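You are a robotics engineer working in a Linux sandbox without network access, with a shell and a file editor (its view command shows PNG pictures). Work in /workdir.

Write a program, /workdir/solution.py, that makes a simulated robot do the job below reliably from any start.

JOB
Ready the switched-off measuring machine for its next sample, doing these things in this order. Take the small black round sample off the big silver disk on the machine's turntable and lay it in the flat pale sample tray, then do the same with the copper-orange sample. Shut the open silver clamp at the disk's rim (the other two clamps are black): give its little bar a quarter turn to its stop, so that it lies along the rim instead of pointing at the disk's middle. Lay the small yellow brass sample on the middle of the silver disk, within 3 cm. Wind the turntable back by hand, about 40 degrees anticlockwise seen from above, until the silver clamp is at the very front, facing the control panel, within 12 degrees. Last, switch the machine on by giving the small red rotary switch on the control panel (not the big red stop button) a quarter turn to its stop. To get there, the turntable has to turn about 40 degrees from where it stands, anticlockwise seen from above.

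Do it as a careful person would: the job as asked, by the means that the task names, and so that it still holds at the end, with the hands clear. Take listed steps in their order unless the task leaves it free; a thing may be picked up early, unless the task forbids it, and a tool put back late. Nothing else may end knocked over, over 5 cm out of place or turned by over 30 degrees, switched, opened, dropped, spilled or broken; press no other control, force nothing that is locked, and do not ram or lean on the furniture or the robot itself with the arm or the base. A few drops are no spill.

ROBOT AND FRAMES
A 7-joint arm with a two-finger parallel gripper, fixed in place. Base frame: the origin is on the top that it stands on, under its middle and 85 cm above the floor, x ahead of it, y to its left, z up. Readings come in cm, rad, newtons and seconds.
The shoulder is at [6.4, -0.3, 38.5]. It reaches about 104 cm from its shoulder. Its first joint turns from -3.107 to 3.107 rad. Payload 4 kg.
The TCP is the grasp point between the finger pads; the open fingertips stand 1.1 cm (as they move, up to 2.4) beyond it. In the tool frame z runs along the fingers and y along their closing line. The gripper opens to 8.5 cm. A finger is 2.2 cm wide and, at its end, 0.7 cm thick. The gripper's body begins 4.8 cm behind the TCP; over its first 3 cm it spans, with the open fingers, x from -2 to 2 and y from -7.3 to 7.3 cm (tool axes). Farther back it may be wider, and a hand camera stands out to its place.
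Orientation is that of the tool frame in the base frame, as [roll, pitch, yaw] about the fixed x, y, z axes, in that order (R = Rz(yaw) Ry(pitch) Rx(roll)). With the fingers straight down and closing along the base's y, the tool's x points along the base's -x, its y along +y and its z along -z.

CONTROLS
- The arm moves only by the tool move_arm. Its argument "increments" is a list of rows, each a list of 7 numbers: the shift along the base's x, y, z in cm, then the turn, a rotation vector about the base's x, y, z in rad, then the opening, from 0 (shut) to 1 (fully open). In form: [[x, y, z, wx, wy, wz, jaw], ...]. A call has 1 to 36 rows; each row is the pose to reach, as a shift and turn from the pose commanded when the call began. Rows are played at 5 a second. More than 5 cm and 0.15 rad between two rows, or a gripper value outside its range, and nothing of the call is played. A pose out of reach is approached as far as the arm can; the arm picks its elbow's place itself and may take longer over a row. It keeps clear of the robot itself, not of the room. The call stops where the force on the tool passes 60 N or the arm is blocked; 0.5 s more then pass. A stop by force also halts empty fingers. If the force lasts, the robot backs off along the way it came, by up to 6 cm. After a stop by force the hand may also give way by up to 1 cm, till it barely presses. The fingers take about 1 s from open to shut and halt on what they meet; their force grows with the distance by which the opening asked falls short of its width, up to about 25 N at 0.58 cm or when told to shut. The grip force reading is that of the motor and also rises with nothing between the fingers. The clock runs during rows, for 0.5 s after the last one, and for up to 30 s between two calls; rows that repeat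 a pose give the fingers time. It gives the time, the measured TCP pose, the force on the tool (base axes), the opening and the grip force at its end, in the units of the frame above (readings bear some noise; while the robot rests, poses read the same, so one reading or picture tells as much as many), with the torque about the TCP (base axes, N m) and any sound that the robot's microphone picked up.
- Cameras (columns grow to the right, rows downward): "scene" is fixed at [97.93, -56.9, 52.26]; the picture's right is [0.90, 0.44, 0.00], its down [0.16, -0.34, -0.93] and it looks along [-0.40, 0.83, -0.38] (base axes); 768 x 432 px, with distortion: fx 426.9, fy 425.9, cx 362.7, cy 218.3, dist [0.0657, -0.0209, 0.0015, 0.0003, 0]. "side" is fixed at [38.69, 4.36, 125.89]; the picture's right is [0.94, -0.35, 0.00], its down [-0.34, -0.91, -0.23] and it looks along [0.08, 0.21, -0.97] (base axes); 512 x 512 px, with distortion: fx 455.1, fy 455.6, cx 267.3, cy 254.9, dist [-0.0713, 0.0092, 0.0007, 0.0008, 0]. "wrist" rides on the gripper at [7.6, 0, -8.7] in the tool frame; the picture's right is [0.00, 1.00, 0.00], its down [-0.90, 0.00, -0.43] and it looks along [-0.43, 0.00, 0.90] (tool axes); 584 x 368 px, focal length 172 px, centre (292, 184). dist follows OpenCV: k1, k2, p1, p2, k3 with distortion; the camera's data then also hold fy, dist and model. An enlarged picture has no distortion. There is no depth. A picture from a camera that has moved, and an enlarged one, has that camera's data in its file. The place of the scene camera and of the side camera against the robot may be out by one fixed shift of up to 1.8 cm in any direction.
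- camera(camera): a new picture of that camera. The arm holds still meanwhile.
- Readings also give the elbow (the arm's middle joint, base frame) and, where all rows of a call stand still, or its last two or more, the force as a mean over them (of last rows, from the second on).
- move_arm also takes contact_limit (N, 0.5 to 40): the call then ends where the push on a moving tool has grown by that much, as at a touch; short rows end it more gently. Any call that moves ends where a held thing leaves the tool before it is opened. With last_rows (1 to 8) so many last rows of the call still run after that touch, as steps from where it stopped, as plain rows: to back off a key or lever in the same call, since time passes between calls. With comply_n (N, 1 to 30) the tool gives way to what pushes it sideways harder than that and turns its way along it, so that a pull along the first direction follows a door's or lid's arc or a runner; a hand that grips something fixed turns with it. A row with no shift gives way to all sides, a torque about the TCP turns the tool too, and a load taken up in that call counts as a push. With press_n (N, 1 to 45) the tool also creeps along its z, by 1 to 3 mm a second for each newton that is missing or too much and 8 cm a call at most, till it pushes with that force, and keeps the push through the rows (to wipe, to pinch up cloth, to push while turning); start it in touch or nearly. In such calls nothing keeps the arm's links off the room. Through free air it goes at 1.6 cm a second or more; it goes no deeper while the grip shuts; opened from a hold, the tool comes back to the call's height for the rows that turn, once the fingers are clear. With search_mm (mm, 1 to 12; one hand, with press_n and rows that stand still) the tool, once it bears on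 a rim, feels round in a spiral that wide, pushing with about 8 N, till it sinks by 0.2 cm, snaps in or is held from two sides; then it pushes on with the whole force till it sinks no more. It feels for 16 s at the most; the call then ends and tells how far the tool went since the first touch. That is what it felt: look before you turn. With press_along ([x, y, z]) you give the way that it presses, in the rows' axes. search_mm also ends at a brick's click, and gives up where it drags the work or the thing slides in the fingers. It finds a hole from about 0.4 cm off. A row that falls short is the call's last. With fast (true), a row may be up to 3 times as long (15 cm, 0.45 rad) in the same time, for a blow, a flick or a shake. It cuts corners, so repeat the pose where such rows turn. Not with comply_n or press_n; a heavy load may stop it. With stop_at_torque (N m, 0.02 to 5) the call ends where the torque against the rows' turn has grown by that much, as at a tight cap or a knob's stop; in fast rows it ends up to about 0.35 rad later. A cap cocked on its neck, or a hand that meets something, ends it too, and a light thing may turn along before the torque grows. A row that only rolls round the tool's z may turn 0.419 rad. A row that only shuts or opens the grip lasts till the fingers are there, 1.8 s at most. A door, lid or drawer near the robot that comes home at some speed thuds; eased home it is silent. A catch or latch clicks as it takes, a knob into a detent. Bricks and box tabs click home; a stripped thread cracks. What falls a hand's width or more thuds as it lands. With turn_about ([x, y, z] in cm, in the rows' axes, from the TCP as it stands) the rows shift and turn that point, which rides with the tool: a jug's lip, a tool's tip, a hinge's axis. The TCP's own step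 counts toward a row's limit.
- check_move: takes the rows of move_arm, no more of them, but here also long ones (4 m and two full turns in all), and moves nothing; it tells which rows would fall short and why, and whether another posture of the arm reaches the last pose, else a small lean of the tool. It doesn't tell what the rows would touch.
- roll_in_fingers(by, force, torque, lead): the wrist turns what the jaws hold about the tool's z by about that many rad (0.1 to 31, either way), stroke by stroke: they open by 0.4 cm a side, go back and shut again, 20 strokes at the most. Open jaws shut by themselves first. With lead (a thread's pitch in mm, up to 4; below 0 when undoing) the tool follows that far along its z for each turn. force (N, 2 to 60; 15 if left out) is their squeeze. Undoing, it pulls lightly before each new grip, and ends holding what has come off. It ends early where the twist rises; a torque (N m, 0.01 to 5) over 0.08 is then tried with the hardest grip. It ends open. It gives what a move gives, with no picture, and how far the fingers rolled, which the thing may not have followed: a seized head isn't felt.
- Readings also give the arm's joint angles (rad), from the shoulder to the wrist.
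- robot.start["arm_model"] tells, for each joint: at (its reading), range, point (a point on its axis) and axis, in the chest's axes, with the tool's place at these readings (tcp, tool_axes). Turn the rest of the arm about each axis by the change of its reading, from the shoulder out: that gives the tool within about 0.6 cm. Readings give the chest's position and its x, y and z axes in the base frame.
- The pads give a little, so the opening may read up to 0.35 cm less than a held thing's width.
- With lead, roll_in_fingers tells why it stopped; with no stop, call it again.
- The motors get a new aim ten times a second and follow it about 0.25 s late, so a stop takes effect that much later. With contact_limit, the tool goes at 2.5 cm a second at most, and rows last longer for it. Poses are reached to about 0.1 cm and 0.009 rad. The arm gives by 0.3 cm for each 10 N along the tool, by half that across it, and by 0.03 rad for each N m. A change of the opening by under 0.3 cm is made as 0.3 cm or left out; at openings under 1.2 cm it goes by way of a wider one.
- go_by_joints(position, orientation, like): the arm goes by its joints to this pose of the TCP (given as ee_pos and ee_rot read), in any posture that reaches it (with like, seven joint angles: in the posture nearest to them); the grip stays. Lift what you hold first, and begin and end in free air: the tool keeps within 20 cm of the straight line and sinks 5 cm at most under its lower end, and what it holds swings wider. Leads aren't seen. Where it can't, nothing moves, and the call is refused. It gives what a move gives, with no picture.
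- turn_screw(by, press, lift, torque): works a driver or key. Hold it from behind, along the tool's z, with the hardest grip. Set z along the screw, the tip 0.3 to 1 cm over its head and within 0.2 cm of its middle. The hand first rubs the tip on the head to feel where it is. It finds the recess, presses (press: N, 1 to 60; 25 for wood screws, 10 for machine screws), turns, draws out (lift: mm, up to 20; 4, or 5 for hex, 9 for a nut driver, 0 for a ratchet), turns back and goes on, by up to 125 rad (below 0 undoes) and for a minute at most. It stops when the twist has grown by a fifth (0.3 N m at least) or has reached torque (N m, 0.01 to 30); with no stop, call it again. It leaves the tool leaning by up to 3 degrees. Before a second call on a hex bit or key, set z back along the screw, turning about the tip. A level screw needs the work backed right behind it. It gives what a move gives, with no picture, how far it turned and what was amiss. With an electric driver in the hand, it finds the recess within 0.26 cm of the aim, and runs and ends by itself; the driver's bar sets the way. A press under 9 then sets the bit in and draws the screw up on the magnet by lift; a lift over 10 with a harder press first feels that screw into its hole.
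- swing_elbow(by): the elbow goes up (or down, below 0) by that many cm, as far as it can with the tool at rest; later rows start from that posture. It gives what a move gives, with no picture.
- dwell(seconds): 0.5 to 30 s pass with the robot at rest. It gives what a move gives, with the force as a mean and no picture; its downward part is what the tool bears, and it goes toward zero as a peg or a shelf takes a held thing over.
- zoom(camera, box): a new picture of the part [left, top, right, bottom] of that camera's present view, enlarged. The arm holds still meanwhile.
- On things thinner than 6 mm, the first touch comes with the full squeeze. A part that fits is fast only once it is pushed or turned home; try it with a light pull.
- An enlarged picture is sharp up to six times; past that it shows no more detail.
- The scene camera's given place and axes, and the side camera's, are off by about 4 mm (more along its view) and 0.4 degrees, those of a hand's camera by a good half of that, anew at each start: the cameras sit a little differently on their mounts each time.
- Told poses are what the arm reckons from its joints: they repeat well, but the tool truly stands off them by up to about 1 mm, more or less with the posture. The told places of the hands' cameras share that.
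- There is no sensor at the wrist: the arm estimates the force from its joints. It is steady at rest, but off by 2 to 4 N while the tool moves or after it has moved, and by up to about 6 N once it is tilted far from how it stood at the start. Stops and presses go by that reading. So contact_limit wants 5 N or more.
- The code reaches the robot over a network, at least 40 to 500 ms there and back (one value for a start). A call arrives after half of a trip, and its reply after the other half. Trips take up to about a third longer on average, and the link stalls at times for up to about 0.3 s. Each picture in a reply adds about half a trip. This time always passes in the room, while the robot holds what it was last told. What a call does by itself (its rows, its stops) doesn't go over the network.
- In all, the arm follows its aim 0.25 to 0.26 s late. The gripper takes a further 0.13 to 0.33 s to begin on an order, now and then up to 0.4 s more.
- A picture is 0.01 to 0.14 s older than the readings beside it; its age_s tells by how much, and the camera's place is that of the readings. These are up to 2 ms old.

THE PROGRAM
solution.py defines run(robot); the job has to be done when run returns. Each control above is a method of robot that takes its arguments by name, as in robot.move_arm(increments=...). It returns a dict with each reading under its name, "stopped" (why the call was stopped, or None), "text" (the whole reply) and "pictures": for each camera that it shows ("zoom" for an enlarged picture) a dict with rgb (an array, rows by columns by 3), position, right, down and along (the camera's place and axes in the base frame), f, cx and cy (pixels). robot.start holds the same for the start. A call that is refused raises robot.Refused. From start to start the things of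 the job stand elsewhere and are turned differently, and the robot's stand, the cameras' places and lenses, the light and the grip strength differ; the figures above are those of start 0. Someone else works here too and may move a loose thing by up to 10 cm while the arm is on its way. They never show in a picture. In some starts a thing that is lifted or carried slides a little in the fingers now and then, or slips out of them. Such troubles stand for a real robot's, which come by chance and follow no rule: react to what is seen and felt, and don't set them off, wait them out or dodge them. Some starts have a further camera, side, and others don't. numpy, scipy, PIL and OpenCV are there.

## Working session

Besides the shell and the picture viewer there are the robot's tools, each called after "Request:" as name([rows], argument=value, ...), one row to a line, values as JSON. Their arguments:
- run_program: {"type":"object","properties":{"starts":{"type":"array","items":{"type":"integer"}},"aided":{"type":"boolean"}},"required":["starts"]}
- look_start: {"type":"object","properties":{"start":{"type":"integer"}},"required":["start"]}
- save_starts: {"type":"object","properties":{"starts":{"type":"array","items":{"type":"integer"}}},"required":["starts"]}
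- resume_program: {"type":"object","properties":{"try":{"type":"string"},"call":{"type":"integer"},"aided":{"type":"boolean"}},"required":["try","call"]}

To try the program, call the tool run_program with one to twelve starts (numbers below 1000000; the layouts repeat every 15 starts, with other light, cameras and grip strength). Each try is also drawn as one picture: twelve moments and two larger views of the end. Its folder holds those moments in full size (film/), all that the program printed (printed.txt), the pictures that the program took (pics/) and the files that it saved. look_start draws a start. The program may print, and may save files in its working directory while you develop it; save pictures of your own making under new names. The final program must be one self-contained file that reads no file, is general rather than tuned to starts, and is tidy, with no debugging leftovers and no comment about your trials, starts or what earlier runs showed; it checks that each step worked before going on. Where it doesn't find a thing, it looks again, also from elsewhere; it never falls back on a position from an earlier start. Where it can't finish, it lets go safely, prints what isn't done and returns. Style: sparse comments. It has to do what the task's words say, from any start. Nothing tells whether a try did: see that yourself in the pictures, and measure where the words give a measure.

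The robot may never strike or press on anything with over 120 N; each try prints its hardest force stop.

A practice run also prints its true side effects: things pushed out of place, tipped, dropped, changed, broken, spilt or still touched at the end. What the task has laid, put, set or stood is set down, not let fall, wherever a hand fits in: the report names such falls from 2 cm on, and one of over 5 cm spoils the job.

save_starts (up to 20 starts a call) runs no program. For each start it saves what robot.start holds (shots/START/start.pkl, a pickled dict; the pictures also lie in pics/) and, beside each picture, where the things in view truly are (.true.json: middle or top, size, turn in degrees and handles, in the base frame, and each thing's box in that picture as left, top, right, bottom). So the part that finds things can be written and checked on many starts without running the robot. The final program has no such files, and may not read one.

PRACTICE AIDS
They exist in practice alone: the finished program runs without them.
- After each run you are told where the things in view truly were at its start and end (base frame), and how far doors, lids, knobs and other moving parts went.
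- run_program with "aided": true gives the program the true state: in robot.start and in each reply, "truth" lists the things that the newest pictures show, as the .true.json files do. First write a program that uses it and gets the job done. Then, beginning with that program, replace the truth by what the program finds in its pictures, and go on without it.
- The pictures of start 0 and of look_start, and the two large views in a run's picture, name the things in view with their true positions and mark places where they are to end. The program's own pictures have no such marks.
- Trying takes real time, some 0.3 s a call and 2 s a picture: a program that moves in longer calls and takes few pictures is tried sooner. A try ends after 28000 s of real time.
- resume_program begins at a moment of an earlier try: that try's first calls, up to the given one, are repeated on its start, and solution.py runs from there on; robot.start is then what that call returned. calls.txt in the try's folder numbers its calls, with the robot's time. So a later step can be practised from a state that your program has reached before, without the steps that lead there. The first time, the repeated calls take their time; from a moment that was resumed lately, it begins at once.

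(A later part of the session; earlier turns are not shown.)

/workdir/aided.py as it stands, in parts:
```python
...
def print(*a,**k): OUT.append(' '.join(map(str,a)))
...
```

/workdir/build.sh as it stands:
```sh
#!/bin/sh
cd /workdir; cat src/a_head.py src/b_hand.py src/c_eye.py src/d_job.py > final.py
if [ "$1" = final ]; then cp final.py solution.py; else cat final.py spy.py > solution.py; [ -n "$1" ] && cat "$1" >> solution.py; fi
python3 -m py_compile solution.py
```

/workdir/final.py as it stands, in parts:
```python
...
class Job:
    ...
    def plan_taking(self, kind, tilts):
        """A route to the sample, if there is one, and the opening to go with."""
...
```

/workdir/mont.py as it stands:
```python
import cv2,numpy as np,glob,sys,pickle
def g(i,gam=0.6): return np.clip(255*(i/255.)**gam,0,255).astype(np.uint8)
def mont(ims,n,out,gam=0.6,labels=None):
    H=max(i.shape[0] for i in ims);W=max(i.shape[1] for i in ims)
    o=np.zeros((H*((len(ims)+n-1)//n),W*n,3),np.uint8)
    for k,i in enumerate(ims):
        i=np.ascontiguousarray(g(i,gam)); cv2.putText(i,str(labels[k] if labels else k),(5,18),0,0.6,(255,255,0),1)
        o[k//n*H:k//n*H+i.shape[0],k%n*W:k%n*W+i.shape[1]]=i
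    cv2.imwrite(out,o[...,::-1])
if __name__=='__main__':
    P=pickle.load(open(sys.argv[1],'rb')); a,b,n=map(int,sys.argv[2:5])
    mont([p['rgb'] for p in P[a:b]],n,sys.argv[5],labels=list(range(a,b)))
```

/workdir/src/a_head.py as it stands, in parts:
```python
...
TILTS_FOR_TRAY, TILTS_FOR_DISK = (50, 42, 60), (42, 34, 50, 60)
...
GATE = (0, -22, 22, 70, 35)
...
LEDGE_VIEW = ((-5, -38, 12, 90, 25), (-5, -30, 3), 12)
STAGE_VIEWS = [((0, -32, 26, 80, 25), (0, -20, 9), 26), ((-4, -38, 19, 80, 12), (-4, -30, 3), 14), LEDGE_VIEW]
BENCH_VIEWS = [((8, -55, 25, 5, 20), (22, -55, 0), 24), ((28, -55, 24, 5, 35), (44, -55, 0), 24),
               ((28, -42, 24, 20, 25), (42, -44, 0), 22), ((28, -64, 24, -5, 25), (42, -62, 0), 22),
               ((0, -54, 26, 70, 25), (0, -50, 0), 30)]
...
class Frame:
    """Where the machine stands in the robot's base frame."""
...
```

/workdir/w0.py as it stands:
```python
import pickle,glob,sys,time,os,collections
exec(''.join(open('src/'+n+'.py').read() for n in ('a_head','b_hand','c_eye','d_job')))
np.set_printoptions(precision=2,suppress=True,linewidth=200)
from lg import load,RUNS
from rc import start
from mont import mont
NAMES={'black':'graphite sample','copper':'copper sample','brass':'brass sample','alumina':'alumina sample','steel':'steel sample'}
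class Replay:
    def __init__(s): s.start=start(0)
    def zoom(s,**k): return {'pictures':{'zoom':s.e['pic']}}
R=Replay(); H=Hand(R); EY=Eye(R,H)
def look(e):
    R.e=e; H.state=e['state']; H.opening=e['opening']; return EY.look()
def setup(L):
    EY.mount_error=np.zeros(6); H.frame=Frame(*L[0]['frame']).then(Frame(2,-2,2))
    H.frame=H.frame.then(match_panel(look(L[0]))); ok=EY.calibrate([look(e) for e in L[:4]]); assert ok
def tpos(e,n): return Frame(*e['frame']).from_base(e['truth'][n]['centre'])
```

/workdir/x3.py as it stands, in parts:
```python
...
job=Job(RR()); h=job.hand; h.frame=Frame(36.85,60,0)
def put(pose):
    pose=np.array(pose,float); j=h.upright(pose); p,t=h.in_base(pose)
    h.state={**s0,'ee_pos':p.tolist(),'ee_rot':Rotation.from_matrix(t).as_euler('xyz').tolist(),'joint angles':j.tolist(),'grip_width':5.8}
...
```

```bash
cd /workdir; cat src/c_eye.py; cat drops3.py; cat drops4.py; cat spy.py
```

```text
def has_colour(rgb, colour):
    hsv = cv2.cvtColor(np.float32(rgb).reshape(-1, 1, 3), cv2.COLOR_RGB2HSV).reshape(np.shape(rgb))
    hue, spread, saturation = COLOURS[colour]
    return (np.abs(wrap(hsv[..., 0] - hue)) < spread) & (hsv[..., 1] > saturation)


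def circle(radius, count=90):
    """An outline is two rows of complex numbers: its points and their normals."""
    normals = np.exp(2j * np.pi * np.arange(count) / count)
    return np.array([radius * normals, normals])


def rectangle(half_x, half_y, step, middle=0.0):
    sides = []
    for normal, across, length in ((1, half_x, half_y), (1j, half_y, half_x)):
        points = normal * (across + 1j * np.arange(step / 2 - length, length, step))
        sides += [[middle + sign * points, np.full(len(points), normal)] for sign in (-1, 1)]
    return np.hstack(sides)


SAMPLE_OUTLINE = circle(SAMPLE_RADIUS - 0.03)
TRAY_OUTLINE = np.hstack([rectangle(*(TRAY_HALF - inset), 0.15) for inset in (0, 0.3)])
BAR_OUTLINE = np.hstack([rectangle(1.9, 0.46, 0.05), circle(0.21, 80)])
BLADE_OUTLINE = np.hstack([rectangle(1.38, 0.42, 0.05), rectangle(0.45, 0.085, 0.02, middle=0.9)])
CORNER_OUTLINE = np.hstack([[way * np.arange(0.3, 3, 0.1), np.full(27, 1j * way)] for way in (1, -1j)])
PANEL_MARKS = [(circle(1.13), (x, -43.2, 3.7)) for x in (6.63, 11.63, 16.63, 21.63)]
PANEL_MARKS += [(circle(2.7), (20.95, -35.27, 3.1)), (CORNER_OUTLINE, (-29.3, -32.2, 3.1))]


class View:
    """A picture, and its camera as it stands in the machine's frame."""

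    def __init__(self, picture, frame):
        self.place = frame.from_base(picture["position"])
        self.axes = frame.axes.T @ np.transpose([picture[axis] for axis in ("right", "down", "along")])
        self.focus = np.array([picture["f"], picture.get("fy", picture["f"])])
        self.middle = np.array([picture["cx"], picture["cy"]]) - 0.5
        self.distortion = np.array(picture.get("dist", np.zeros(5)), float)
        rgb = np.float32(picture["rgb"]) + 4
        level = rgb.mean(2, keepdims=True)
        self.rgb = rgb / np.median((rgb / level)[level[..., 0] >= np.median(level)], axis=0)
        self.clear = np.ones(rgb.shape[:2], np.uint8)

    def moved(self, place, axes):
        view = copy.copy(self)
        view.place, view.axes = place, axes
        return view

    def corrected(self, error):
        """The view with its camera shifted and turned in its own axes."""
        turn = Rotation.from_rotvec(error[3:], degrees=True).as_matrix()
        return self.moved(self.place + self.axes @ error[:3], self.axes @ turn)

    def hide(self, middles, radii):
        rows, columns = self.clear.shape
        rays = self.rays(np.dstack(np.meshgrid(np.arange(1.5, columns, 4), np.arange(1.5, rows, 4))))
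        rays /= np.linalg.norm(rays, axis=1, keepdims=True)
        towards = middles - self.place
        clear = (rays @ towards.T < np.sqrt((towards ** 2).sum(1) - radii ** 2)).all(1)
        self.clear = cv2.resize(np.uint8(clear).reshape(-1, len(np.arange(1.5, columns, 4))), (columns, rows))

    def project(self, points):
        seen = (np.asarray(points, float) - self.place) @ self.axes
        x, y = np.moveaxis(seen[..., :2] / seen[..., 2:].clip(0.1), -1, 0).clip(-3, 3)
        k1, k2, p1, p2, _ = self.distortion
        square = (x * x + y * y).clip(max=2)
        radial = 1 + k1 * square + k2 * square ** 2 + 2 * (p1 * y + p2 * x)
        return np.stack([x * radial + p2 * square, y * radial + p1 * square], -1) * self.focus + self.middle

    def rays(self, pixels):
        flat = (np.reshape(pixels, (-1, 1, 2)) - self.middle) / self.focus
        flat = cv2.undistortPoints(flat, np.eye(3), self.distortion)[:, 0]
        return np.column_stack([flat, np.ones(len(flat))]) @ self.axes.T

    def on_level(self, pixels, z):
        rays = self.rays(pixels)
        return self.place + rays * ((z - self.place[2]) / rays[:, 2].clip(max=-1e-3))[:, None]

    def patches(self, colour, z):
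        """Places of the patches of this colour that would be the size of a key at height z."""
        mask = has_colour(cv2.GaussianBlur(self.rgb, (0, 0), 0.6), colour)
        _, _, stats, middles = cv2.connectedComponentsWithStats(np.uint8(mask))
        places, pixels = self.on_level(middles, z), stats[:, cv2.CC_STAT_AREA]
        area = pixels * ((places - self.place) @ self.axes[:, 2] / self.focus[0]) ** 2
        return places[(pixels > 3) & (area > 0.5) & (area < 40), :2]


class Plan:
    """One level as a view shows it, drawn from above at scale pixels to the cm.

    Edges are kept as complex numbers with twice the edge's angle, and of length 1 where distinct.
    A crisp plan leaves out soft shadows, and faint edges beside strong ones.
    """

    def __init__(self, view, middle, half, z, scale, crisp=False):
        steps = np.arange(-round(half * scale), round(half * scale) + 1) / scale
        self.xy, self.scale = np.dstack(np.meshgrid(steps, steps)) + middle[:2], scale
        pixels = np.float32(view.project(np.dstack([self.xy, np.full(self.xy.shape[:2], z)])))
        self.seen = cv2.remap(view.clear, pixels, None, cv2.INTER_NEAREST, borderValue=0) > 0

        def typical(values):
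            return np.median(values[self.seen]) if self.seen.any() else 1.0

        blur = max(0.5, 0.4 * typical(np.hypot(*np.gradient(pixels[..., 0]))))
        self.rgb = cv2.remap(cv2.GaussianBlur(view.rgb, (0, 0), blur), pixels, None, cv2.INTER_LINEAR,
                             borderMode=cv2.BORDER_REPLICATE)
        soft = cv2.GaussianBlur(np.sqrt(self.rgb), (0, 0), 0.7)
        if crisp:
            soft -= cv2.GaussianBlur(soft, (0, 0), 2)
        edges = ((cv2.Scharr(soft, -1, 1, 0) + 1j * cv2.Scharr(soft, -1, 0, 1)) ** 2).sum(2)
        strength = np.abs(edges)
        nearby, grain = ndimage.maximum_filter(strength, 7 if crisp else 3), (5 if crisp else 2) * typical(strength)
        self.edges = self.seen * edges / (nearby + grain + 0.1)

    def scores(self, outline, turn=0.0):
        """How well the outline, turned so, lies on edges at every place: 1 at best."""
        points, normals = outline * np.exp(1j * np.radians(turn))
        size = int(np.abs(points).max() * self.scale) + 4
        cells = tuple(np.rint(size + self.scale * part).astype(int) for part in (points.imag, points.real))

        def total(image, weights):
            kernel = np.zeros((2 * size + 1, 2 * size + 1), np.float32)
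            np.add.at(kernel, cells, weights / len(points))
            kernel = cv2.GaussianBlur(kernel, (0, 0), 0.7)
            return cv2.filter2D(np.float32(image), -1, kernel, borderType=cv2.BORDER_CONSTANT)

        fit = total(self.edges.real, (normals ** 2).real) + total(self.edges.imag, (normals ** 2).imag)
        return fit / total(self.seen, 1).clip(0.7)

    def score(self, outline, place):
        points, normals = outline * np.exp(1j * np.radians(place[2]))
        cells = (points + complex(*(place[:2] - self.xy[0, 0]))) * self.scale
        edges, seen = (ndimage.map_coordinates(image, [cells.imag, cells.real], order=1)
                       for image in (self.edges, self.seen))
        return (edges / normals ** 2).real.mean() / max(seen.mean(), 0.7)

    def refine(self, outline, place):
        """The best (x, y, turn) near this one, and its score."""
        steps = np.array([1, 1, 57 / np.abs(outline[0]).max()]) / self.scale
        options = {"initial_simplex": place + np.vstack([np.zeros(3), np.diag(steps)]), "xatol": 0.02, "fatol": 1e-3}
        best = minimize(lambda trial: -self.score(outline, trial), place, method="Nelder-Mead", options=options)
        return best.x, -best.fun

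    def rounds(self, least=ROUND):
        """The places of sample-sized round tops that are in full view."""
        scores = self.scores(SAMPLE_OUTLINE)
        peaks = (scores == ndimage.maximum_filter(scores, 4 * self.scale + 1)) & (scores > 0.8 * ROUND)
        peaks &= ndimage.uniform_filter(np.float32(self.seen), 4 * self.scale + 1, mode="constant") > 0.85
        found = [self.refine(SAMPLE_OUTLINE, [*xy, 0]) for xy in self.xy[peaks]]
        return [place[:2] for place, score in found if score > least]

    def colours(self, xy, inner, outer):
        """The colours in a ring about a place, from dark to bright."""
        distance = np.linalg.norm(self.xy - xy, axis=2)
        rgb = self.rgb[(distance >= inner) & (distance < outer) & self.seen]
        return rgb[rgb.sum(1).argsort()] if len(rgb) else np.ones((1, 3))

    def brightness(self, xy, inner, outer, quantile=0.5):
        return np.quantile(self.colours(xy, inner, outer).mean(1), quantile)

    def roughness(self, xy, radius):
        """How far the brightness about a place departs from an even slope, as a share of it."""
        inside = (np.linalg.norm(self.xy - xy, axis=2) < radius) & self.seen
        values, terms = self.rgb[inside].mean(1), np.insert(self.xy[inside] - xy, 2, 1, axis=1)
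        return np.std(values - terms @ np.linalg.lstsq(terms, values, rcond=None)[0]) / values.mean()

    def kind_at(self, xy):
        """Which sample a round top is by its colour, if any. The disk is nearly as dark as the black one."""
        colours = self.colours(xy, 0, 1.6)
        unblinded = np.median(colours[:len(colours) // 3 + 1], axis=0)
        for kind in ("copper", "brass"):
            if has_colour(unblinded, kind):
                return kind
        darkness, quantile = (1.0, 0.5) if np.linalg.norm(xy) < DISK_RADIUS else (0.55, 0.75)
        dark = self.brightness(xy, 0, 1.6) < darkness * self.brightness(xy, 3, 4.4, quantile)
        return "black" if dark and unblinded[0] < 1.05 * unblinded[2] and self.roughness(xy, 1.5) < 0.11 else None


def search(view, outline, middle, reach, turns, scale, crisp=False):
    """The (x, y, turn) within reach of a place, and at its height, where the outline fits best, and its score."""
    plan = Plan(view, middle, reach + np.abs(outline[0]).max() + 0.3, middle[2], scale, crisp)
    near = np.linalg.norm(plan.xy - middle[:2], axis=2) <= reach
    scores = np.array([plan.scores(outline, turn)[near] for turn in turns])
    turn, cell = np.unravel_index(scores.argmax(), scores.shape)
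    return plan.refine(outline, [*plan.xy[near][cell], turns[turn]])


def match_panel(view):
    """Where the machine stands in the view's frame, by the pattern of the panel's coloured controls."""
    marks = np.array([place for _, place in COLOURED_CONTROLS])
    seen = [view.patches(colour, place[2]) for colour, place in COLOURED_CONTROLS]
    best, best_cost = None, 1.6
    for i, j in itertools.combinations(range(len(marks)), 2):
        span = (marks[j] - marks[i])[:2]
        for a, b in itertools.product(seen[i], seen[j]):
            if abs(np.linalg.norm(b - a) / np.linalg.norm(span) - 1) > 0.2:
                continue
            turn = bearing(b - a) - bearing(span)
            guess = (marks @ about_z(turn).T)[:, :2]
            origin = (a + b - guess[i] - guess[j]) / 2
            misses = [np.linalg.norm(spots - at - origin, axis=1).min(initial=2.5) for spots, at in zip(seen, guess)]
            cost = np.square(np.divide(misses, 2.5)).sum()
            if cost < best_cost:
                best, best_cost = Frame(*origin, turn), cost
    return best


def match_round(view, spot, thickness):
    """The round top within 1 cm of a spot: the spot under it, and its score."""
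    place, score = search(view, SAMPLE_OUTLINE, spot + [0, 0, thickness], 1.0, [0], 12)
    return np.array([*place[:2], spot[2]]), score


def match_gap(view, x):
    """The x within 10 cm of this one where the dark gap behind the panel is filled for a sample's width, if any."""
    plan = Plan(view, np.array([x, GAP_Y]), 12.5, PANEL_TOP, 10)
    line = np.log(plan.rgb[np.abs(plan.xy[:, 0, 1] - GAP_Y) < 0.45].mean((0, 2)))
    inside, beside = ndimage.uniform_filter1d(line, 41), ndimage.uniform_filter1d(line, 5)
    rise = inside[25:-25] - np.maximum(beside[:-50], beside[50:])
    return plan.xy[0, 25 + rise.argmax(), 0] if rise.max() > 0.45 else None


def match_tray(view, middle, reach):
    """The tray's (x, y, turn), if its rim shows on all four sides."""
    rough, _ = search(view, TRAY_OUTLINE, [*middle[:2], TRAY_RIM], reach, range(0, 180, 3), 4, crisp=True)
    place, _ = search(view, TRAY_OUTLINE, [*rough[:2], TRAY_RIM], 1.0, rough[2] + np.arange(-2, 2.1), 10, crisp=True)
    plan = Plan(view, place, 13, TRAY_RIM, 10, crisp=True)
    side = np.rint(np.angle(TRAY_OUTLINE[0].real / TRAY_HALF[0] + 1j * TRAY_OUTLINE[0].imag / TRAY_HALF[1], True) / 90)
    return place if all(plan.score(TRAY_OUTLINE[:, side % 4 == k], place) > 0.2 for k in range(4)) else None


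def match_clamp(view, angle):
    """The silver clamp's pivot near this bearing, and how far its bar is from lying along the rim."""
    place, score = search(view, BAR_OUTLINE, [*(CLAMP_RADIUS * unit(angle)), BAR_TOP], 4.5, range(0, 180, 6), 16)
    plan, pivot = Plan(view, place, 3, BAR_TOP, 16), place[:2]
    silver = plan.brightness(pivot, 0.35, 0.45) > max(1.5 * plan.brightness(pivot, 0, 0.12),
                                                      0.6 * plan.brightness(pivot, 2, 3))
    if score > 0.33 and silver and abs(np.linalg.norm(pivot) - CLAMP_RADIUS) < 0.8:
        return pivot, wrap(place[2] - bearing(pivot) - 135, 180) + 45
    return None


def match_switch(view):
    """The red switch's pivot, and how far it has yet to turn."""
    place, score = search(view, BLADE_OUTLINE, [*SWITCH, BLADE_TOP], 1.2, SWITCH_ON + np.arange(170, 281, 5), 25)
    colours = Plan(view, place, 1, BLADE_TOP, 16).colours(place[:2], 0, 0.3)
    if score > 0.33 and has_colour(np.median(colours, axis=0), "red"):
        return place[:2], place[2] - SWITCH_ON - 180
    return None


class Eye:
    """Takes pictures in the machine's frame."""

    def __init__(self, robot, hand):
        self.robot, self.hand = robot, hand
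        self.first = View(robot.start["pictures"]["wrist"], Frame())
        self.mount = (self.first.place - robot.start["ee_pos"]) @ hand.turn, hand.turn.T @ self.first.axes
        self.mount_error = np.zeros(6)

    def overviews(self):
        """Pictures of the whole scene: those from the start, then enlarged parts."""
        pictures = self.robot.start["pictures"]
        cameras = [camera for camera in ("wrist", "side", "scene") if camera in pictures]
        for camera in cameras:
            yield View(pictures[camera], Frame())
        for camera, i, j in itertools.product(cameras[::-1], (0, 1), (1, 0)):
            rows, columns = np.shape(pictures[camera]["rgb"])[:2]
            box = [i * columns // 3, j * rows // 3, (i + 2) * columns // 3, (j + 2) * rows // 3]
            yield View(self.robot.zoom(camera=camera, box=box)["pictures"]["zoom"], Frame())

    def look(self, middle=None, half=0.0):
        """A picture from the hand camera, enlarged about a place if one is given, with the hand blanked out."""
        hand = self.hand
        tcp, axes = hand.pose[:3], hand.frame.axes.T @ hand.turn
        size = np.array(self.first.clear.shape[::-1])
        low, high = np.zeros(2), size
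        if middle is not None:
            rim = middle + np.column_stack([half * unit(np.arange(0, 360, 15)), np.zeros(24)])
            pixels = self.first.moved(tcp + axes @ self.mount[0], axes @ self.mount[1]).project(rim)
            low, high = pixels.min(0).clip(0, size - 60), pixels.max(0).clip(60, size)
        reply = self.robot.zoom(camera="wrist", box=[int(edge) for edge in (*low, *high)])
        view = View(reply["pictures"]["zoom"], hand.frame).corrected(self.mount_error)
        spheres = hand_spheres(hand.width)
        if hand.loaded:
            spheres = np.vstack([spheres, [-1.1, 0, fingertip(hand.width), SAMPLE_RADIUS + 0.4]])
        spheres = spheres[spheres[:, 2] > -9]
        view.hide(tcp + spheres[:, :3] @ axes.T, spheres[:, 3] + 0.4)
        return view

    def calibrate(self, views):
        """Fits the machine's frame and the hand camera's mounting to the panel's marks; tells whether they fit."""
        sightings = []
        for view, (outline, mark) in itertools.product(views, PANEL_MARKS):
            place, score = search(view, outline, mark, 1.2, [0], 14)
            if score > 0.45:
                sightings.append((view, view.project([*place[:2], mark[2]]), mark))

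        def misfit(values):
            frame, error = Frame(*values[:3]), values[3:]
            misses = [(frame.from_base(view.corrected(error).on_level(pixel, mark[2])[0]) - mark)[:2] / 0.08
                      for view, pixel, mark in sightings]
            return np.concatenate([*misses, error / [0.17, 0.17, 0.3, 0.2, 0.2, 0.2], values[:3] / [1, 1, 0.7]])

        if len(sightings) < 6:
            return False
        fit = least_squares(misfit, np.zeros(9), loss="soft_l1")
        if np.median(np.abs(fit.fun)) > 2:
            return False
        self.hand.frame, self.mount_error = self.hand.frame.then(Frame(*fit.x[:3])), fit.x[3:]
        return True
def Y(*ys): return [('black',lambda p,y=y:p[1]<y) for y in ys[:1]]+[('copper',lambda p,y=y:p[1]<y) for y in ys[1:2]]+[('brass',lambda p,y=y:-55<p[1] and p[1]>y and p[0]<12) for y in ys[2:]]
DROPS.update({75:Y(-25,-27,-31),76:Y(-26,-28,-29),77:Y(-27,-25,-30),78:Y(-28,-26,-28),79:Y(-30,-29,-32),80:Y(-24,-30,-27)})
NAMES={'black':'graphite sample','copper':'copper sample','brass':'brass sample'}
_tr=Job.transfer
def _t(s,kind,*a):
    try: _tr(s,kind,*a); log('RESULT',kind,'ok')
    except Failure as f:
        t=SPY[0].T[NAMES[kind]]; log('RESULT',kind,'LOST',f,s.hand.frame.from_base(t['centre']).round(1),t['tilt'])
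Job.transfer=_t
_fs=Job.find_sample
def _f(s,kind,near):
    r=_fs(s,kind,near); t=SPY[0].T[NAMES[kind]]
    if -47<r[1]<-17 and r[0]<27: log('RESULT  found',kind,r.round(1),'true',s.hand.frame.from_base(t['centre']).round(1),t['tilt'])
    return r
Job.find_sample=_f
Job.shut_clamp=Job.wind_turntable=Job.switch_on=lambda s:None
exec(open('/workdir/drops3.py').read())
def B(*ys): return [('brass',lambda p,y=y:-45<p[1] and p[1]>y and p[0]<12) for y in ys]
DROPS.update({81:Y(-31,-33)+B(-28),82:Y(-33,-35)+B(-27),83:Y(-35,-21)+B(-31),84:Y(-20,-38)+B(-34),85:Y(-32,-30)+B(-26),86:Y(-39,-32)+B(-40)})
Job.clear_gap=traced(Job.clear_gap,'RESULT clear_gap',1)


import pickle, time, traceback, builtins, os
KIND=[None]
DROPS={}
#DROPS
np.set_printoptions(precision=2,suppress=True,linewidth=200)
OUT=[]; PICS=[]
def log(*a): OUT.append(' '.join(map(str,a)))
class Spy:
    def __init__(s,robot): s.r=robot; s.start=robot.start; s.Refused=robot.Refused; s.job=None; s.T={t['name']:t for t in robot.start.get('truth',[])}; s.n=0; s.drops=list(DROPS.get(int(os.getcwd().split('start')[-1].split('_')[0]),[]))
    def dropping(s,k):
        h=s.job.hand; rows=np.array(k['increments']); kind,test=s.drops[0]
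        if KIND[0]!=kind: return None
        P=h.frame.from_base(np.array(h.state['ee_pos'])+rows[:,:3])
        hit=[i for i,p in enumerate(P) if test(p)]
        if not hit: return None
        s.drops.pop(0); i=hit[0]
        rows[max(i-1,0):,6]=0.6; s.r.move_arm(increments=rows[:i+2].tolist()); s.r.move_arm(increments=[[0]*6+[0.6]]*2)
        o=s.r.move_arm(increments=[[0]*7]*3); o['stopped']='TEST DROP'; return o
    def __getattr__(s,name):
        def call(**k):
            h=s.job.hand
            o=s.dropping(k) if name=='move_arm' and h.loaded and s.drops else None
            if o is None: o=getattr(s.r,name)(**k)
            s.n+=1
            s.T.update({t['name']:t for t in o.get('truth',[])})
            if o.get('stopped'): log('   STOP',s.n,name,o['stopped'][:90],h.frame.from_base(o['ee_pos']),o.get('grip_width'),o.get('clock'))
            for l in o['text'].split('\n'):
                if 'sound' in l or 'heard' in l: log('   SOUND',l,o.get('clock'))
            for cam,p in (o.get('pictures') or {}).items():
                q=dict(p); q['rgb']=cv2.imencode('.png',p['rgb'])[1]
                PICS.append(dict(pic=q,n=s.n,tag=STACK[-1] if STACK else '',cam=k.get('camera'),truth=dict(s.T),state={a:b for a,b in h.state.items() if a not in('pictures','truth','text','arm_model')},frame=h.frame.place,opening=h.opening,err=s.job.eye.mount_error))
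            return o
        return call
STACK=[]; SPY=[]
def short(v):
    if isinstance(v,Frame): return 'Frame%s'%np.array(v.place)
    if isinstance(v,(list,tuple)): return '('+','.join(short(a) for a in v[:5])+')'
    if isinstance(v,np.ndarray): return str(v if v.ndim==1 else v[-1])
    if isinstance(v,float): return '%.2f'%v
    return str(v) if isinstance(v,(str,int,bool,np.bool_,type(None))) else '.'
def traced(f,name,nargs):
    def g(*a,**k):
        STACK.append(name); t=time.time()
        if name=='transfer': KIND[0]=a[1]
        try: r=f(*a,**k)
        finally: STACK.pop()
        log(' '*len(STACK)+name,*[short(x) for x in a[1:1+nargs]],'->',short(r),'#%d t=%s (%.1fs)'%(SPY[0].n,SPY[0].job.hand.state['clock'],time.time()-t)); return r
    return g
for _n,_a in dict(spot_machine=0,locate=0,survey=0,find_tray=0,tray_has_moved=0,find_sample=2,plan_pinch=0,pick=1,set_down=1,lies_in_tray=1,lies_on_disk=1,transfer=1,find_clamp=0,find_switch=0,push_turntable=1,twist=0,withdraw=0).items(): setattr(Job,_n,traced(getattr(Job,_n),_n,_a))
Scene.sightings=traced(Scene.sightings,'sightings',0); Eye.calibrate=traced(Eye.calibrate,'calibrate',0)
match_tray=traced(match_tray,'match_tray',0)
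_mr=match_round
def match_round(*a):
    r=_mr(*a)
    if STACK[-1]=='pick': log('    round',r[0],'%.2f'%r[1])
    return r
_init=Job.__init__
def _spied(s,robot): robot.job=s; _init(s,robot)
Job.__init__=_spied
_run=run
def run(robot):
    spy=Spy(robot); SPY[:]=[spy]; OUT.clear(); PICS.clear(); STACK.clear()
    try: _run(spy)
    except Exception: log(traceback.format_exc()); print(traceback.format_exc()[-600:])
    j=spy.job; log('frame',np.array(j.hand.frame.place),j.eye.mount_error,'strangers',j.scene.strangers,'samples',j.scene.samples)
    pickle.dump(PICS,open('log.pkl','wb')); open('log.txt','w').write('\n'.join(OUT)+'\n')
```

```bash
cd /workdir; sed -n 1,200p runs/037_start82/log.txt | cut -c1-170 | grep -n -v "sightings\|match_tray" | sed -n 1,75p
```

```text
1: spot_machine -> Frame[36.84 59.91  0.09] #0 t=0.0 (0.1s)
2: calibrate -> True #12 t=23.1 (0.6s)
3:locate -> None #12 t=23.1 (10.8s)
8: find_clamp -> ([-11.   -11.98],90.60) #18 t=35.7 (2.8s)
10: find_sample copper [ 0.   0.  14.8] -> [-2.18  9.86 14.8 ] #22 t=45.4 (3.9s)
11:survey -> None #22 t=45.4 (14.2s)
13: find_sample black [ 0.   0.  14.8] -> [-0.07 -0.06 14.8 ] #25 t=48.5 (1.7s)
14:  plan_pinch -> [-0.03 -1.07 17.23 92.75 50.  ] #25 t=48.5 (0.3s)
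15:    round [-0.05 -0.04 14.8 ] 0.58
16:    round [-0.03 -0.09 14.8 ] 0.85
17: pick black -> True #32 t=62.6 (7.0s)
18:   STOP 33 move_arm TEST DROP [ -2.02 -36.94   9.03] 0.0 69.0
26: find_sample black [ -2.72 -36.24   0.  ] -> [ -9.58 -27.48   2.45] #52 t=112.1 (24.9s)
27:RESULT  found black [ -9.6 -27.5   2.4] true [ -9.6 -27.5   3.1] 180
28:  plan_pinch -> None #52 t=112.1 (0.3s)
29:  plan_pinch -> None #52 t=112.1 (1.0s)
30:  plan_pinch -> None #52 t=112.1 (0.5s)
31:  plan_pinch -> None #52 t=112.1 (0.7s)
32:  plan_pinch -> None #52 t=112.1 (0.5s)
33: pick black -> False #52 t=112.1 (3.0s)
46: find_sample black [ -9.58 -27.48   2.45] -> [ -9.56 -27.46   2.45] #81 t=181.3 (38.3s)
47:RESULT  found black [ -9.6 -27.5   2.4] true [ -9.6 -27.5   3.1] 180
48:  plan_pinch -> None #81 t=181.3 (0.3s)
49:  plan_pinch -> None #81 t=181.3 (1.0s)
50:  plan_pinch -> None #81 t=181.3 (0.6s)
51:  plan_pinch -> None #81 t=181.3 (1.0s)
52:  plan_pinch -> None #81 t=181.3 (0.9s)
53: pick black -> False #81 t=181.3 (3.8s)
66: find_sample black [ -9.56 -27.46   2.45] -> [ -9.58 -27.52   2.45] #110 t=251.6 (42.1s)
67:RESULT  found black [ -9.6 -27.5   2.4] true [ -9.6 -27.5   3.1] 180
68:  plan_pinch -> None #110 t=251.6 (0.3s)
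69:  plan_pinch -> None #110 t=251.6 (0.9s)
70:  plan_pinch -> None #110 t=251.6 (0.5s)
71:  plan_pinch -> None #110 t=251.6 (0.6s)
72:  plan_pinch -> None #110 t=251.6 (0.8s)
73: pick black -> False #110 t=251.6 (3.1s)
86: find_sample black [ -9.58 -27.52   2.45] -> [ -9.54 -27.51   2.45] #139 t=319.6 (36.4s)
87:RESULT  found black [ -9.5 -27.5   2.4] true [ -9.6 -27.5   3.1] 180
88:  plan_pinch -> None #139 t=319.6 (0.2s)
89:  plan_pinch -> None #139 t=319.6 (0.9s)
90:  plan_pinch -> None #139 t=319.6 (0.5s)
91:  plan_pinch -> None #139 t=319.6 (0.6s)
92:  plan_pinch -> None #139 t=319.6 (0.5s)
93: pick black -> False #139 t=319.6 (2.9s)
106: find_sample black [ -9.54 -27.51   2.45] -> [ -9.54 -27.48   2.45] #168 t=388.3 (37.9s)
107:RESULT  found black [ -9.5 -27.5   2.4] true [ -9.6 -27.5   3.1] 180
108:  plan_pinch -> None #168 t=388.3 (0.2s)
109:  plan_pinch -> None #168 t=388.3 (1.0s)
110:  plan_pinch -> None #168 t=388.3 (0.5s)
111:  plan_pinch -> None #168 t=388.3 (0.7s)
112:  plan_pinch -> None #168 t=388.3 (0.5s)
113: pick black -> False #168 t=388.3 (3.0s)
126: find_sample black [ -9.54 -27.48   2.45] -> [ -9.56 -27.47   2.45] #197 t=457.6 (38.2s)
127:RESULT  found black [ -9.6 -27.5   2.4] true [ -9.6 -27.5   3.1] 180
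128:  plan_pinch -> None #197 t=457.6 (0.3s)
129:  plan_pinch -> None #197 t=457.6 (1.0s)
130:  plan_pinch -> None #197 t=457.6 (0.5s)
131:  plan_pinch -> None #197 t=457.6 (0.7s)
132:  plan_pinch -> None #197 t=457.6 (0.5s)
133: pick black -> False #197 t=457.6 (3.1s)
146: find_sample black [ -9.56 -27.47   2.45] -> [ -9.58 -27.51   2.45] #226 t=530.7 (39.2s)
147:RESULT  found black [ -9.6 -27.5   2.4] true [ -9.6 -27.5   3.1] 180
148:  plan_pinch -> None #226 t=530.7 (0.3s)
149:  plan_pinch -> None #226 t=530.7 (1.0s)
150:  plan_pinch -> None #226 t=530.7 (0.5s)
151:  plan_pinch -> None #226 t=530.7 (0.6s)
152:  plan_pinch -> None #226 t=530.7 (0.6s)
153: pick black -> False #226 t=530.7 (3.0s)
166: find_sample black [ -9.58 -27.51   2.45] -> [ -9.55 -27.51   2.45] #255 t=599.2 (36.7s)
167:RESULT  found black [ -9.5 -27.5   2.4] true [ -9.6 -27.5   3.1] 180
168: lies_in_tray black -> False #255 t=599.2 (0.0s)
169:RESULT black LOST the black sample isn't in its place [ -9.6 -27.5   3.1] 180
171: find_sample copper [-2.17  9.86 14.8 ] -> [-2.19  9.83 14.8 ] #258 t=605.5 (2.6s)
172:  plan_pinch -> [-2.    8.45 17.02 97.61 60.  ] #258 t=605.5 (0.2s)
173:    round [-2.14  9.79 14.8 ] 0.66
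```

```bash
cd /workdir; sed -n 1,300p runs/037_start85/log.txt | cut -c1-170 | grep -n -v "sightings\|match_tray" | sed -n 8,70p; cat x3.py
```

```text
14:  plan_pinch -> [-0.09 -1.05 17.23 92.98 50.  ] #25 t=46.2 (0.6s)
15:    round [-0.14  0.   14.8 ] 0.62
16:    round [-0.13 -0.01 14.8 ] 0.83
17: pick black -> True #32 t=59.5 (7.4s)
18:   STOP 33 move_arm TEST DROP [ -2.   -36.95   8.99] 0.0 65.8
33:  RESULT clear_gap black -> False #71 t=147.4 (3.3s)
34:RESULT black LOST the black sample isn't in sight [ -4.6 -27.    4.4] 93
36: find_sample copper [-6.7  -6.47 14.8 ] -> [-6.69 -6.48 14.8 ] #75 t=154.8 (3.5s)
37:  plan_pinch -> [ -6.42  -7.45  17.23 105.81  50.  ] #75 t=154.8 (0.3s)
38:    round [-6.76 -6.43 14.8 ] 0.73
39:    round [-6.75 -6.42 14.8 ] 0.69
40: pick copper -> True #82 t=167.6 (7.1s)
41:   STOP 83 move_arm TEST DROP [ -4.14 -33.94  10.15] 0.0 172.7
43: find_sample copper [ -4.65 -33.06   0.  ] -> [ -8.7  -29.44   2.45] #87 t=181.5 (4.3s)
44:RESULT  found copper [ -8.7 -29.4   2.4] true [ -8.7 -29.5   2.9] 0
45:  plan_pinch -> None #87 t=181.5 (0.3s)
46:  plan_pinch -> [ -8.7  -29.26   5.09  91.26  22.  ] #87 t=181.5 (1.1s)
47:    round [ -8.67 -29.45   2.45] 0.76
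48:    round [ -8.65 -29.43   2.45] 0.62
49:   STOP 93 move_arm stopped in row 19: the force on the tool changed by as much as was asked; the commanded po [ -8.54 -29.2    7.64] 4.96 193.3
50: pick copper -> False #94 t=195.4 (7.3s)
53: find_sample copper [ -8.7  -29.44   2.45] -> [ -8.69 -29.41   2.45] #100 t=204.2 (6.5s)
54:RESULT  found copper [ -8.7 -29.4   2.4] true [ -8.7 -29.5   2.9] 0
55:  plan_pinch -> None #100 t=204.2 (0.2s)
56:  plan_pinch -> [ -8.69 -29.23   5.09  91.28  22.  ] #100 t=204.2 (0.9s)
57:    round [ -8.71 -29.41   2.45] 0.79
58:    round [ -8.71 -29.43   2.45] 0.61
59:   STOP 106 move_arm stopped in row 17: the force on the tool changed by as much as was asked; the commanded po [ -8.71 -29.27   8.34] 4.96 215.1
60: pick copper -> False #107 t=217.2 (7.7s)
63: find_sample copper [ -8.69 -29.41   2.45] -> [ -8.73 -29.4    2.45] #112 t=223.1 (5.9s)
64:RESULT  found copper [ -8.7 -29.4   2.4] true [ -8.7 -29.5   2.9] 0
65:  plan_pinch -> None #112 t=223.1 (0.4s)
66:  plan_pinch -> [ -8.73 -29.22   5.09  91.33  22.  ] #112 t=223.1 (1.4s)
67:    round [ -8.71 -29.41   2.45] 0.75
68:    round [ -8.7  -29.44   2.45] 0.61
69:   STOP 118 move_arm stopped in row 17: the force on the tool changed by as much as was asked; the commanded po [ -8.61 -29.28   8.37] 4.96 233.8
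70: pick copper -> False #119 t=236.0 (7.8s)
73: find_sample copper [ -8.73 -29.4    2.45] -> [ -8.72 -29.39   2.45] #124 t=241.9 (4.6s)
74:RESULT  found copper [ -8.7 -29.4   2.4] true [ -8.7 -29.5   2.9] 0
75:  plan_pinch -> None #124 t=241.9 (0.4s)
76:  plan_pinch -> [ -8.72 -29.21   5.09  91.33  22.  ] #124 t=241.9 (1.1s)
77:    round [ -8.7  -29.44   2.45] 0.74
78:    round [ -8.72 -29.43   2.45] 0.58
79:   STOP 130 move_arm stopped in row 16: the force on the tool changed by as much as was asked; the commanded po [ -8.64 -29.21   8.38] 4.96 252.6
80: pick copper -> False #131 t=254.8 (7.4s)
83: find_sample copper [ -8.72 -29.39   2.45] -> [ -8.71 -29.47   2.45] #136 t=260.5 (4.6s)
84:RESULT  found copper [ -8.7 -29.5   2.4] true [ -8.7 -29.5   2.9] 0
85:  plan_pinch -> None #136 t=260.5 (0.3s)
86:  plan_pinch -> [ -8.72 -29.29   5.09  91.26  22.  ] #136 t=260.5 (1.3s)
87:    round [ -8.71 -29.43   2.45] 0.76
88:    round [ -8.71 -29.44   2.45] 0.61
89:   STOP 142 move_arm stopped in row 17: the force on the tool changed by as much as was asked; the commanded po [ -8.7  -29.24   8.34] 4.96 271.3
90: pick copper -> False #143 t=273.5 (7.3s)
93: find_sample copper [ -8.71 -29.47   2.45] -> [ -8.68 -29.4    2.45] #149 t=281.6 (5.7s)
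94:RESULT  found copper [ -8.7 -29.4   2.4] true [ -8.7 -29.5   2.9] 0
95:  plan_pinch -> None #149 t=281.6 (0.3s)
96:  plan_pinch -> [ -8.68 -29.22   5.09  91.28  22.  ] #149 t=281.6 (0.8s)
97:    round [ -8.72 -29.41   2.45] 0.75
98:    round [ -8.71 -29.42   2.45] 0.59
99:   STOP 155 move_arm stopped in row 16: the force on the tool changed by as much as was asked; the commanded po [ -8.69 -29.28   8.35] 4.96 292.0
100: pick copper -> False #156 t=294.2 (6.8s)
103: find_sample copper [ -8.68 -29.4    2.45] -> [ -8.69 -29.42   2.45] #161 t=299.9 (4.4s)
104:RESULT  found copper [ -8.7 -29.4   2.4] true [ -8.7 -29.5   2.9] 0
from w0 import *
import pickle
s0=pickle.load(open('shots/306/start.pkl','rb'))
class RR: start=s0
job=Job(RR()); h=job.hand; h.frame=Frame(36.85,60,0)
def put(pose):
    pose=np.array(pose,float); j=h.upright(pose); p,t=h.in_base(pose)
    h.state={**s0,'ee_pos':p.tolist(),'ee_rot':Rotation.from_matrix(t).as_euler('xyz').tolist(),'joint angles':j.tolist(),'grip_width':5.8}
if __name__=='__main__':
    put(STAGE_VIEWS[1][0])
    for y in (-26.9,-27.4,-28,-28.6,-29.2,-29.8):
        row=[]
        for x in (-10,-7,-5,-4,-3,-1.8,0,3):
            job.scene.samples={'black':np.array([x,y,2.45])}
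            r,o=job.plan_taking('black',TILTS_FOR_TRAY)
            row.append('   -   ' if r is None else '%3d/%2d%s b%.1f'%(r[3][3],r[3][4],'n' if o==5 else ' ',np.linalg.norm(r[2][:2]-r[3][:2])))
        print(y,*row)
```

```bash
cd /workdir; ./build.sh final; cat w0.py; cat > x11.py <<'E'
from x3 import *
import sys
for fx in (36.85, 40, 44):
    h.frame=Frame(fx,60,0)
    put(STAGE_VIEWS[1][0])
    print('frame',fx)
    xs=(-13,-11,-9.5,-8,-7,-6,-5,-4,-3,-1.8,0)
    print('     ',*['%7.1f '%x for x in xs])
    for y in (-27.0,-27.5,-28,-28.6,-29.4):
        row=[]
        for x in xs:
            job.scene.samples={'black':np.array([x,y,2.45])}
            r,o=job.plan_taking('black',TILTS_FOR_TRAY)
            row.append('   -    ' if r is None else '%3d/%2d%s '%(r[3][3],r[3][4],'n' if o==5 else ' '))
        print(y,*row,flush=True)
E
time python3 x11.py; grep -h "^frame" runs/0[23]*/log.txt | cut -c1-40 | sort | uniq | awk '{print $2,$3,$4,$5}' | sort -n | head -60
```

```text
import pickle,glob,sys,time,os,collections
exec(''.join(open('src/'+n+'.py').read() for n in ('a_head','b_hand','c_eye','d_job')))
np.set_printoptions(precision=2,suppress=True,linewidth=200)
from lg import load,RUNS
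from rc import start
from mont import mont
NAMES={'black':'graphite sample','copper':'copper sample','brass':'brass sample','alumina':'alumina sample','steel':'steel sample'}
class Replay:
    def __init__(s): s.start=start(0)
    def zoom(s,**k): return {'pictures':{'zoom':s.e['pic']}}
R=Replay(); H=Hand(R); EY=Eye(R,H)
def look(e):
    R.e=e; H.state=e['state']; H.opening=e['opening']; return EY.look()
def setup(L):
    EY.mount_error=np.zeros(6); H.frame=Frame(*L[0]['frame']).then(Frame(2,-2,2))
    H.frame=H.frame.then(match_panel(look(L[0]))); ok=EY.calibrate([look(e) for e in L[:4]]); assert ok
def tpos(e,n): return Frame(*e['frame']).from_base(e['truth'][n]['centre'])
frame 36.85
        -13.0    -11.0     -9.5     -8.0     -7.0     -6.0     -5.0     -4.0     -3.0     -1.8      0.0 
-27.0 101/50    95/42n   97/42    95/42    94/42    93/42    91/42      -        -        -        -    
-27.5 101/42    92/34n   90/34n   91/34n   93/42    92/42    91/42      -        -        -        -    
-28 100/42    92/34n   90/34n   91/34n   90/34n   89/34n   91/34n   83/34n     -        -        -    
-28.6 100/42    88/22n   89/22n   90/22n   89/22n   88/22n   90/22n   89/22n   79/34n     -        -    
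-29.4  96/22n   91/22n   89/22n   90/22n   89/22n   90/22n   89/22n   88/22n   87/22n   77/34n     -    
frame 40
        -13.0    -11.0     -9.5     -8.0     -7.0     -6.0     -5.0     -4.0     -3.0     -1.8      0.0 
-27.0  97/42    95/42    93/42    91/42    90/42    89/42    88/42      -        -        -        -    
-27.5  97/42    94/42    92/42    91/42    90/42    89/42    88/42      -        -        -        -    
-28  96/42    91/34n   89/34n   90/34n   89/34n   88/34n   90/34n   83/34n     -        -        -    
-28.6 106/42    87/22n   89/22n   90/22n   89/22n   91/22n   90/22n   89/22n   79/34n     -        -    
-29.4  95/22n   90/22n   91/22n   89/22n   88/22n   90/22n   89/22n   88/22n   87/22n   71/34n     -    
frame 44
        -13.0    -11.0     -9.5     -8.0     -7.0     -6.0     -5.0     -4.0     -3.0     -1.8      0.0 
-27.0  92/42    90/42    89/42    87/42    86/42    85/42    94/42      -        -        -        -    
-27.5  92/42    90/42    88/42    87/42    86/42    91/34n   90/34n     -        -        -        -    
-28 101/42    89/34n   91/34n   89/34n   88/34n   90/34n   90/34n   83/34n     -        -        -    
-28.6 101/42    89/22n   90/22n   89/22n   91/22n   90/22n   89/22n   88/22n   78/34n     -        -    
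-29.4  96/22n   91/22n   90/22n   88/22n   90/22n   89/22n   88/22n   90/22n   90/22n   71/34n     -    
[ 59.86 -36.91 -90.17]
[ 60.14 -36.75 -89.93]
[ 71.9 12.88 -44.93]
[ 72.1 12.74 -45.01]
[36.69 59.89 -0.05] [-0.18
[36.7 60. -0.02] [-0.09
[36.77 59.9 -0.13] [-0.19
[36.81 60.11 0.02] [-0.01
[36.83 59.86 -0.02] [-0.05
[36.87 59.95 0.06] [
[36.88 60.09 -0.05] [-0.15
[36.89 60.13 -0.04] [-0.03
[36.9 60.15 0.1 ]
[36.92 59.99 0.01] [
[36.95 60.17 -0.1 ]
[36.96 59.95 -0.01] [-0.24
[36.97 60.11 -0.13] [-0.08
[36.98 59.94 -0.06] [-0.03
[37. 59.86 -0.1 ]
[37.03 60.04 -0.02] [-0.03
[37.06 59.88 -0.11] [-0.12
[37.1 59.94 -0.1 ]
[37.27 59.92 -0.2 ]
[41.72 60. 0.02] [0.09
[41.76 60.03 0.02] [
[41.77 59.98 -0.05] [
[41.8 59.99 -0.12] [
[41.82 60.07 -0.15] [
[41.84 59.86 0.01] [-0.01
[41.9 60.03 -0.16] [
[41.92 60.11 -0.16] [-0.02
[41.93 60.16 -0.18] [
[41.96 59.92 -0.16] [
[41.96 60.12 -0.05] [-0.12
[41.99 60.01 -0.25] [
[42.03 60.02 -0.08] [
[42.06 59.97 -0.04] [-0.14
[42.12 60.06 -0.21] [
[42.7 60.01 -0.54] [
real	2m48.451s
user	2m20.231s
sys	0m28.300s
```

```bash
cd /workdir; cat lg.py; cat > x12.py <<'E'
from x3 import *
h.frame=Frame(36.84,59.91,0.09)
job.scene.samples={'black':np.array([-9.56,-27.48,2.45])}
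for p in (BENCH_VIEWS[-1][0],STAGE_VIEWS[0][0],STAGE_VIEWS[1][0],LEDGE_VIEW[0],GATE):
    put(p); r,o=job.plan_taking('black',TILTS_FOR_TRAY); print(p,None if r is None else r[1:],o)
E
python3 x12.py; sed -n 19,26p runs/037_start82/log.txt | cut -c1-200;  sed -n 34,46p runs/037_start82/log.txt | cut -c1-200
```

```text
import pickle,cv2,numpy as np,glob
from mont import *
def load(path):
    L=pickle.load(open(path+'/log.pkl','rb'))
    for e in L: e['pic']['rgb']=cv2.imdecode(e['pic']['rgb'],1)
    return L
RUNS=sorted(glob.glob('runs/013_start*')+glob.glob('runs/014_start*'))
(0, -54, 26, 70, 25) None 5.0
(0, -32, 26, 80, 25) None 5.0
(-4, -38, 19, 80, 12) [[ -9.52 -31.32  14.07  90.56  34.  ]
 [ -9.54 -29.52   7.07  90.56  34.  ]
 [ -9.56 -27.82   5.07  90.56  34.  ]] 5.0
(-5, -38, 12, 90, 25) [[ -9.52 -31.32  14.07  90.56  34.  ]
 [ -9.54 -29.52   7.07  90.56  34.  ]
 [ -9.56 -27.82   5.07  90.56  34.  ]] 5.0
(0, -22, 22, 70, 35) [[ -9.52 -31.32  14.07  90.56  34.  ]
 [ -9.54 -29.52   7.07  90.56  34.  ]
 [ -9.56 -27.82   5.07  90.56  34.  ]] 5.0
  sightings -> () #37 t=78.5 (0.5s)
  sightings -> () #40 t=86.4 (0.5s)
  sightings -> ((-0.26,brass,[ 21.29 -44.69   3.8 ])) #43 t=94.6 (1.2s)
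  sightings -> ((2.08,brass,[ 44.29 -59.32   0.  ])) #45 t=98.1 (0.5s)
  sightings -> ((2.24,brass,[ 44.33 -59.26   0.  ])) #47 t=100.8 (0.7s)
  sightings -> ((2.11,brass,[ 44.33 -59.27   0.  ])) #49 t=104.1 (0.8s)
  sightings -> ((1.34,black,[ -9.58 -27.48   2.45])) #52 t=112.1 (2.0s)
 find_sample black [ -2.72 -36.24   0.  ] -> [ -9.58 -27.48   2.45] #52 t=112.1 (24.9s)
  sightings -> () #55 t=121.0 (0.6s)
  sightings -> () #57 t=123.5 (0.3s)
  sightings -> ((0.81,black,[ -9.55 -27.52   2.45])) #59 t=125.9 (0.3s)
  sightings -> ((0.91,copper,[-2.21  9.86 14.8 ])) #62 t=131.1 (0.3s)
  sightings -> ((1.25,copper,[-2.2   9.86 14.8 ])) #64 t=133.9 (0.3s)
  sightings -> ((1.13,copper,[-2.18  9.86 14.8 ])) #67 t=148.0 (0.2s)
  sightings -> ((1.43,copper,[-2.2   9.86 14.8 ])) #69 t=150.2 (0.3s)
  sightings -> ((-0.19,brass,[ 21.05 -43.35   3.8 ])) #72 t=163.6 (1.3s)
  sightings -> ((2.12,brass,[ 44.3  -59.34   0.  ])) #74 t=167.3 (0.5s)
  sightings -> ((2.15,brass,[ 44.32 -59.28   0.  ])) #76 t=170.0 (0.9s)
  sightings -> ((2.03,brass,[ 44.27 -59.25   0.  ])) #78 t=173.2 (0.9s)
  sightings -> ((1.60,black,[ -9.56 -27.46   2.45])) #81 t=181.3 (2.0s)
 find_sample black [ -9.58 -27.48   2.45] -> [ -9.56 -27.46   2.45] #81 t=181.3 (38.3s)
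```

```bash
cd /workdir; cat resume1.py; cat ed.py; cat x10.py; grep -n "" runs/037_start82/calls.txt | sed -n 48,56p
```

```text
CASES={75:('black',(42.03,60.02,-0.08),[0.01,0.05,-0.23,-0.04,-0.03,0.04]),78:('brass',)+tuple(pickle.load(open('/workdir/case78.pkl','rb'))),306:('black',)+tuple(pickle.load(open('/workdir/case306.pkl','rb')))}
Job.clear_gap=traced(Job.clear_gap,'RESULT clear_gap',1)
def _run(spy):
    n=int(os.getcwd().split('start')[-1].split('_')[0]); kind,frame,err=CASES[n]
    s0=pickle.load(open('/workdir/shots/%d/start.pkl'%n,'rb')); now=spy.start; spy.start=s0
    job=Job(spy); h=job.hand
    h.state={**s0,**now}; h.frame=Frame(*frame); job.eye.mount_error=np.array(err); job.located=True
    h.grip(GRASP_OPENING); job.find_tray()
    if kind=='black': job.transfer(kind,(-4,-28,0),TILTS_FOR_TRAY,job.lay_in_tray,job.lies_in_tray)
    else: job.transfer(kind,(-4,-28,0),TILTS_FOR_DISK,job.lay_on_disk,job.lies_on_disk)
    job.withdraw()
def sub(p,*pairs):
    s=open(p).read()
    for a,b in pairs:
        assert s.count(a)==1,(a,s.count(a))
        s=s.replace(a,b)
    open(p,'w').write(s)
from x3 import *
import x3
for org in (36.85,41.85):
  h.frame=Frame(org,60,0)
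  for name,C in (('old',[(-3,-20,19),(-5,-28,12.5),(0,-37,9),(7,-50,7.5)]),('new',[(-6,-20,19),(-8,-28,12.5),(-2,-37,9),(7,-50,7.5)]),('new2',[(-7,-20,19),(-9,-28,12.5),(-2,-37,9),(7,-50,7.5)])):
    out=[]
    for pose,places in [((0,-7,23,92,50),C),((-1,-18,23,110,50),C),((8,-9,23,70,50),C),((-9,-3,22,95,54),C),((0,2,20,85,60),C),((20,-57,8.5,10,42),C[:0:-1]),((45,-59,8.5,0,42),C[:0:-1])]:
        put(pose); h.state['grip_width']=4; h.opening=0; got=[]
        h.move=lambda *r,**k: got.append(r)
        job.carry_across(np.array(places,float))
        if not got: out.append('   none    '); continue
        r=np.array([h.pose,*got[0]]); ob=job.scene.obstacles()
        out.append('%3d/%2d %.1f'%(r[1][3],r[1][4],h.arm_cost(r[None],ob)[0]+hand_crowding(along(r,2),4,ob,True).max()))
    print(org,name,*out,sep=' | ')
48:48 100.8 s move_arm
49:49 101.0 s zoom
50:50 104.1 s move_arm
51:51 104.2 s zoom
52:52 108.2 s move_arm
53:53 112.1 s go_by_joints
54:54 112.3 s zoom
55:55 118.5 s move_arm
56:56 121.0 s move_arm
```

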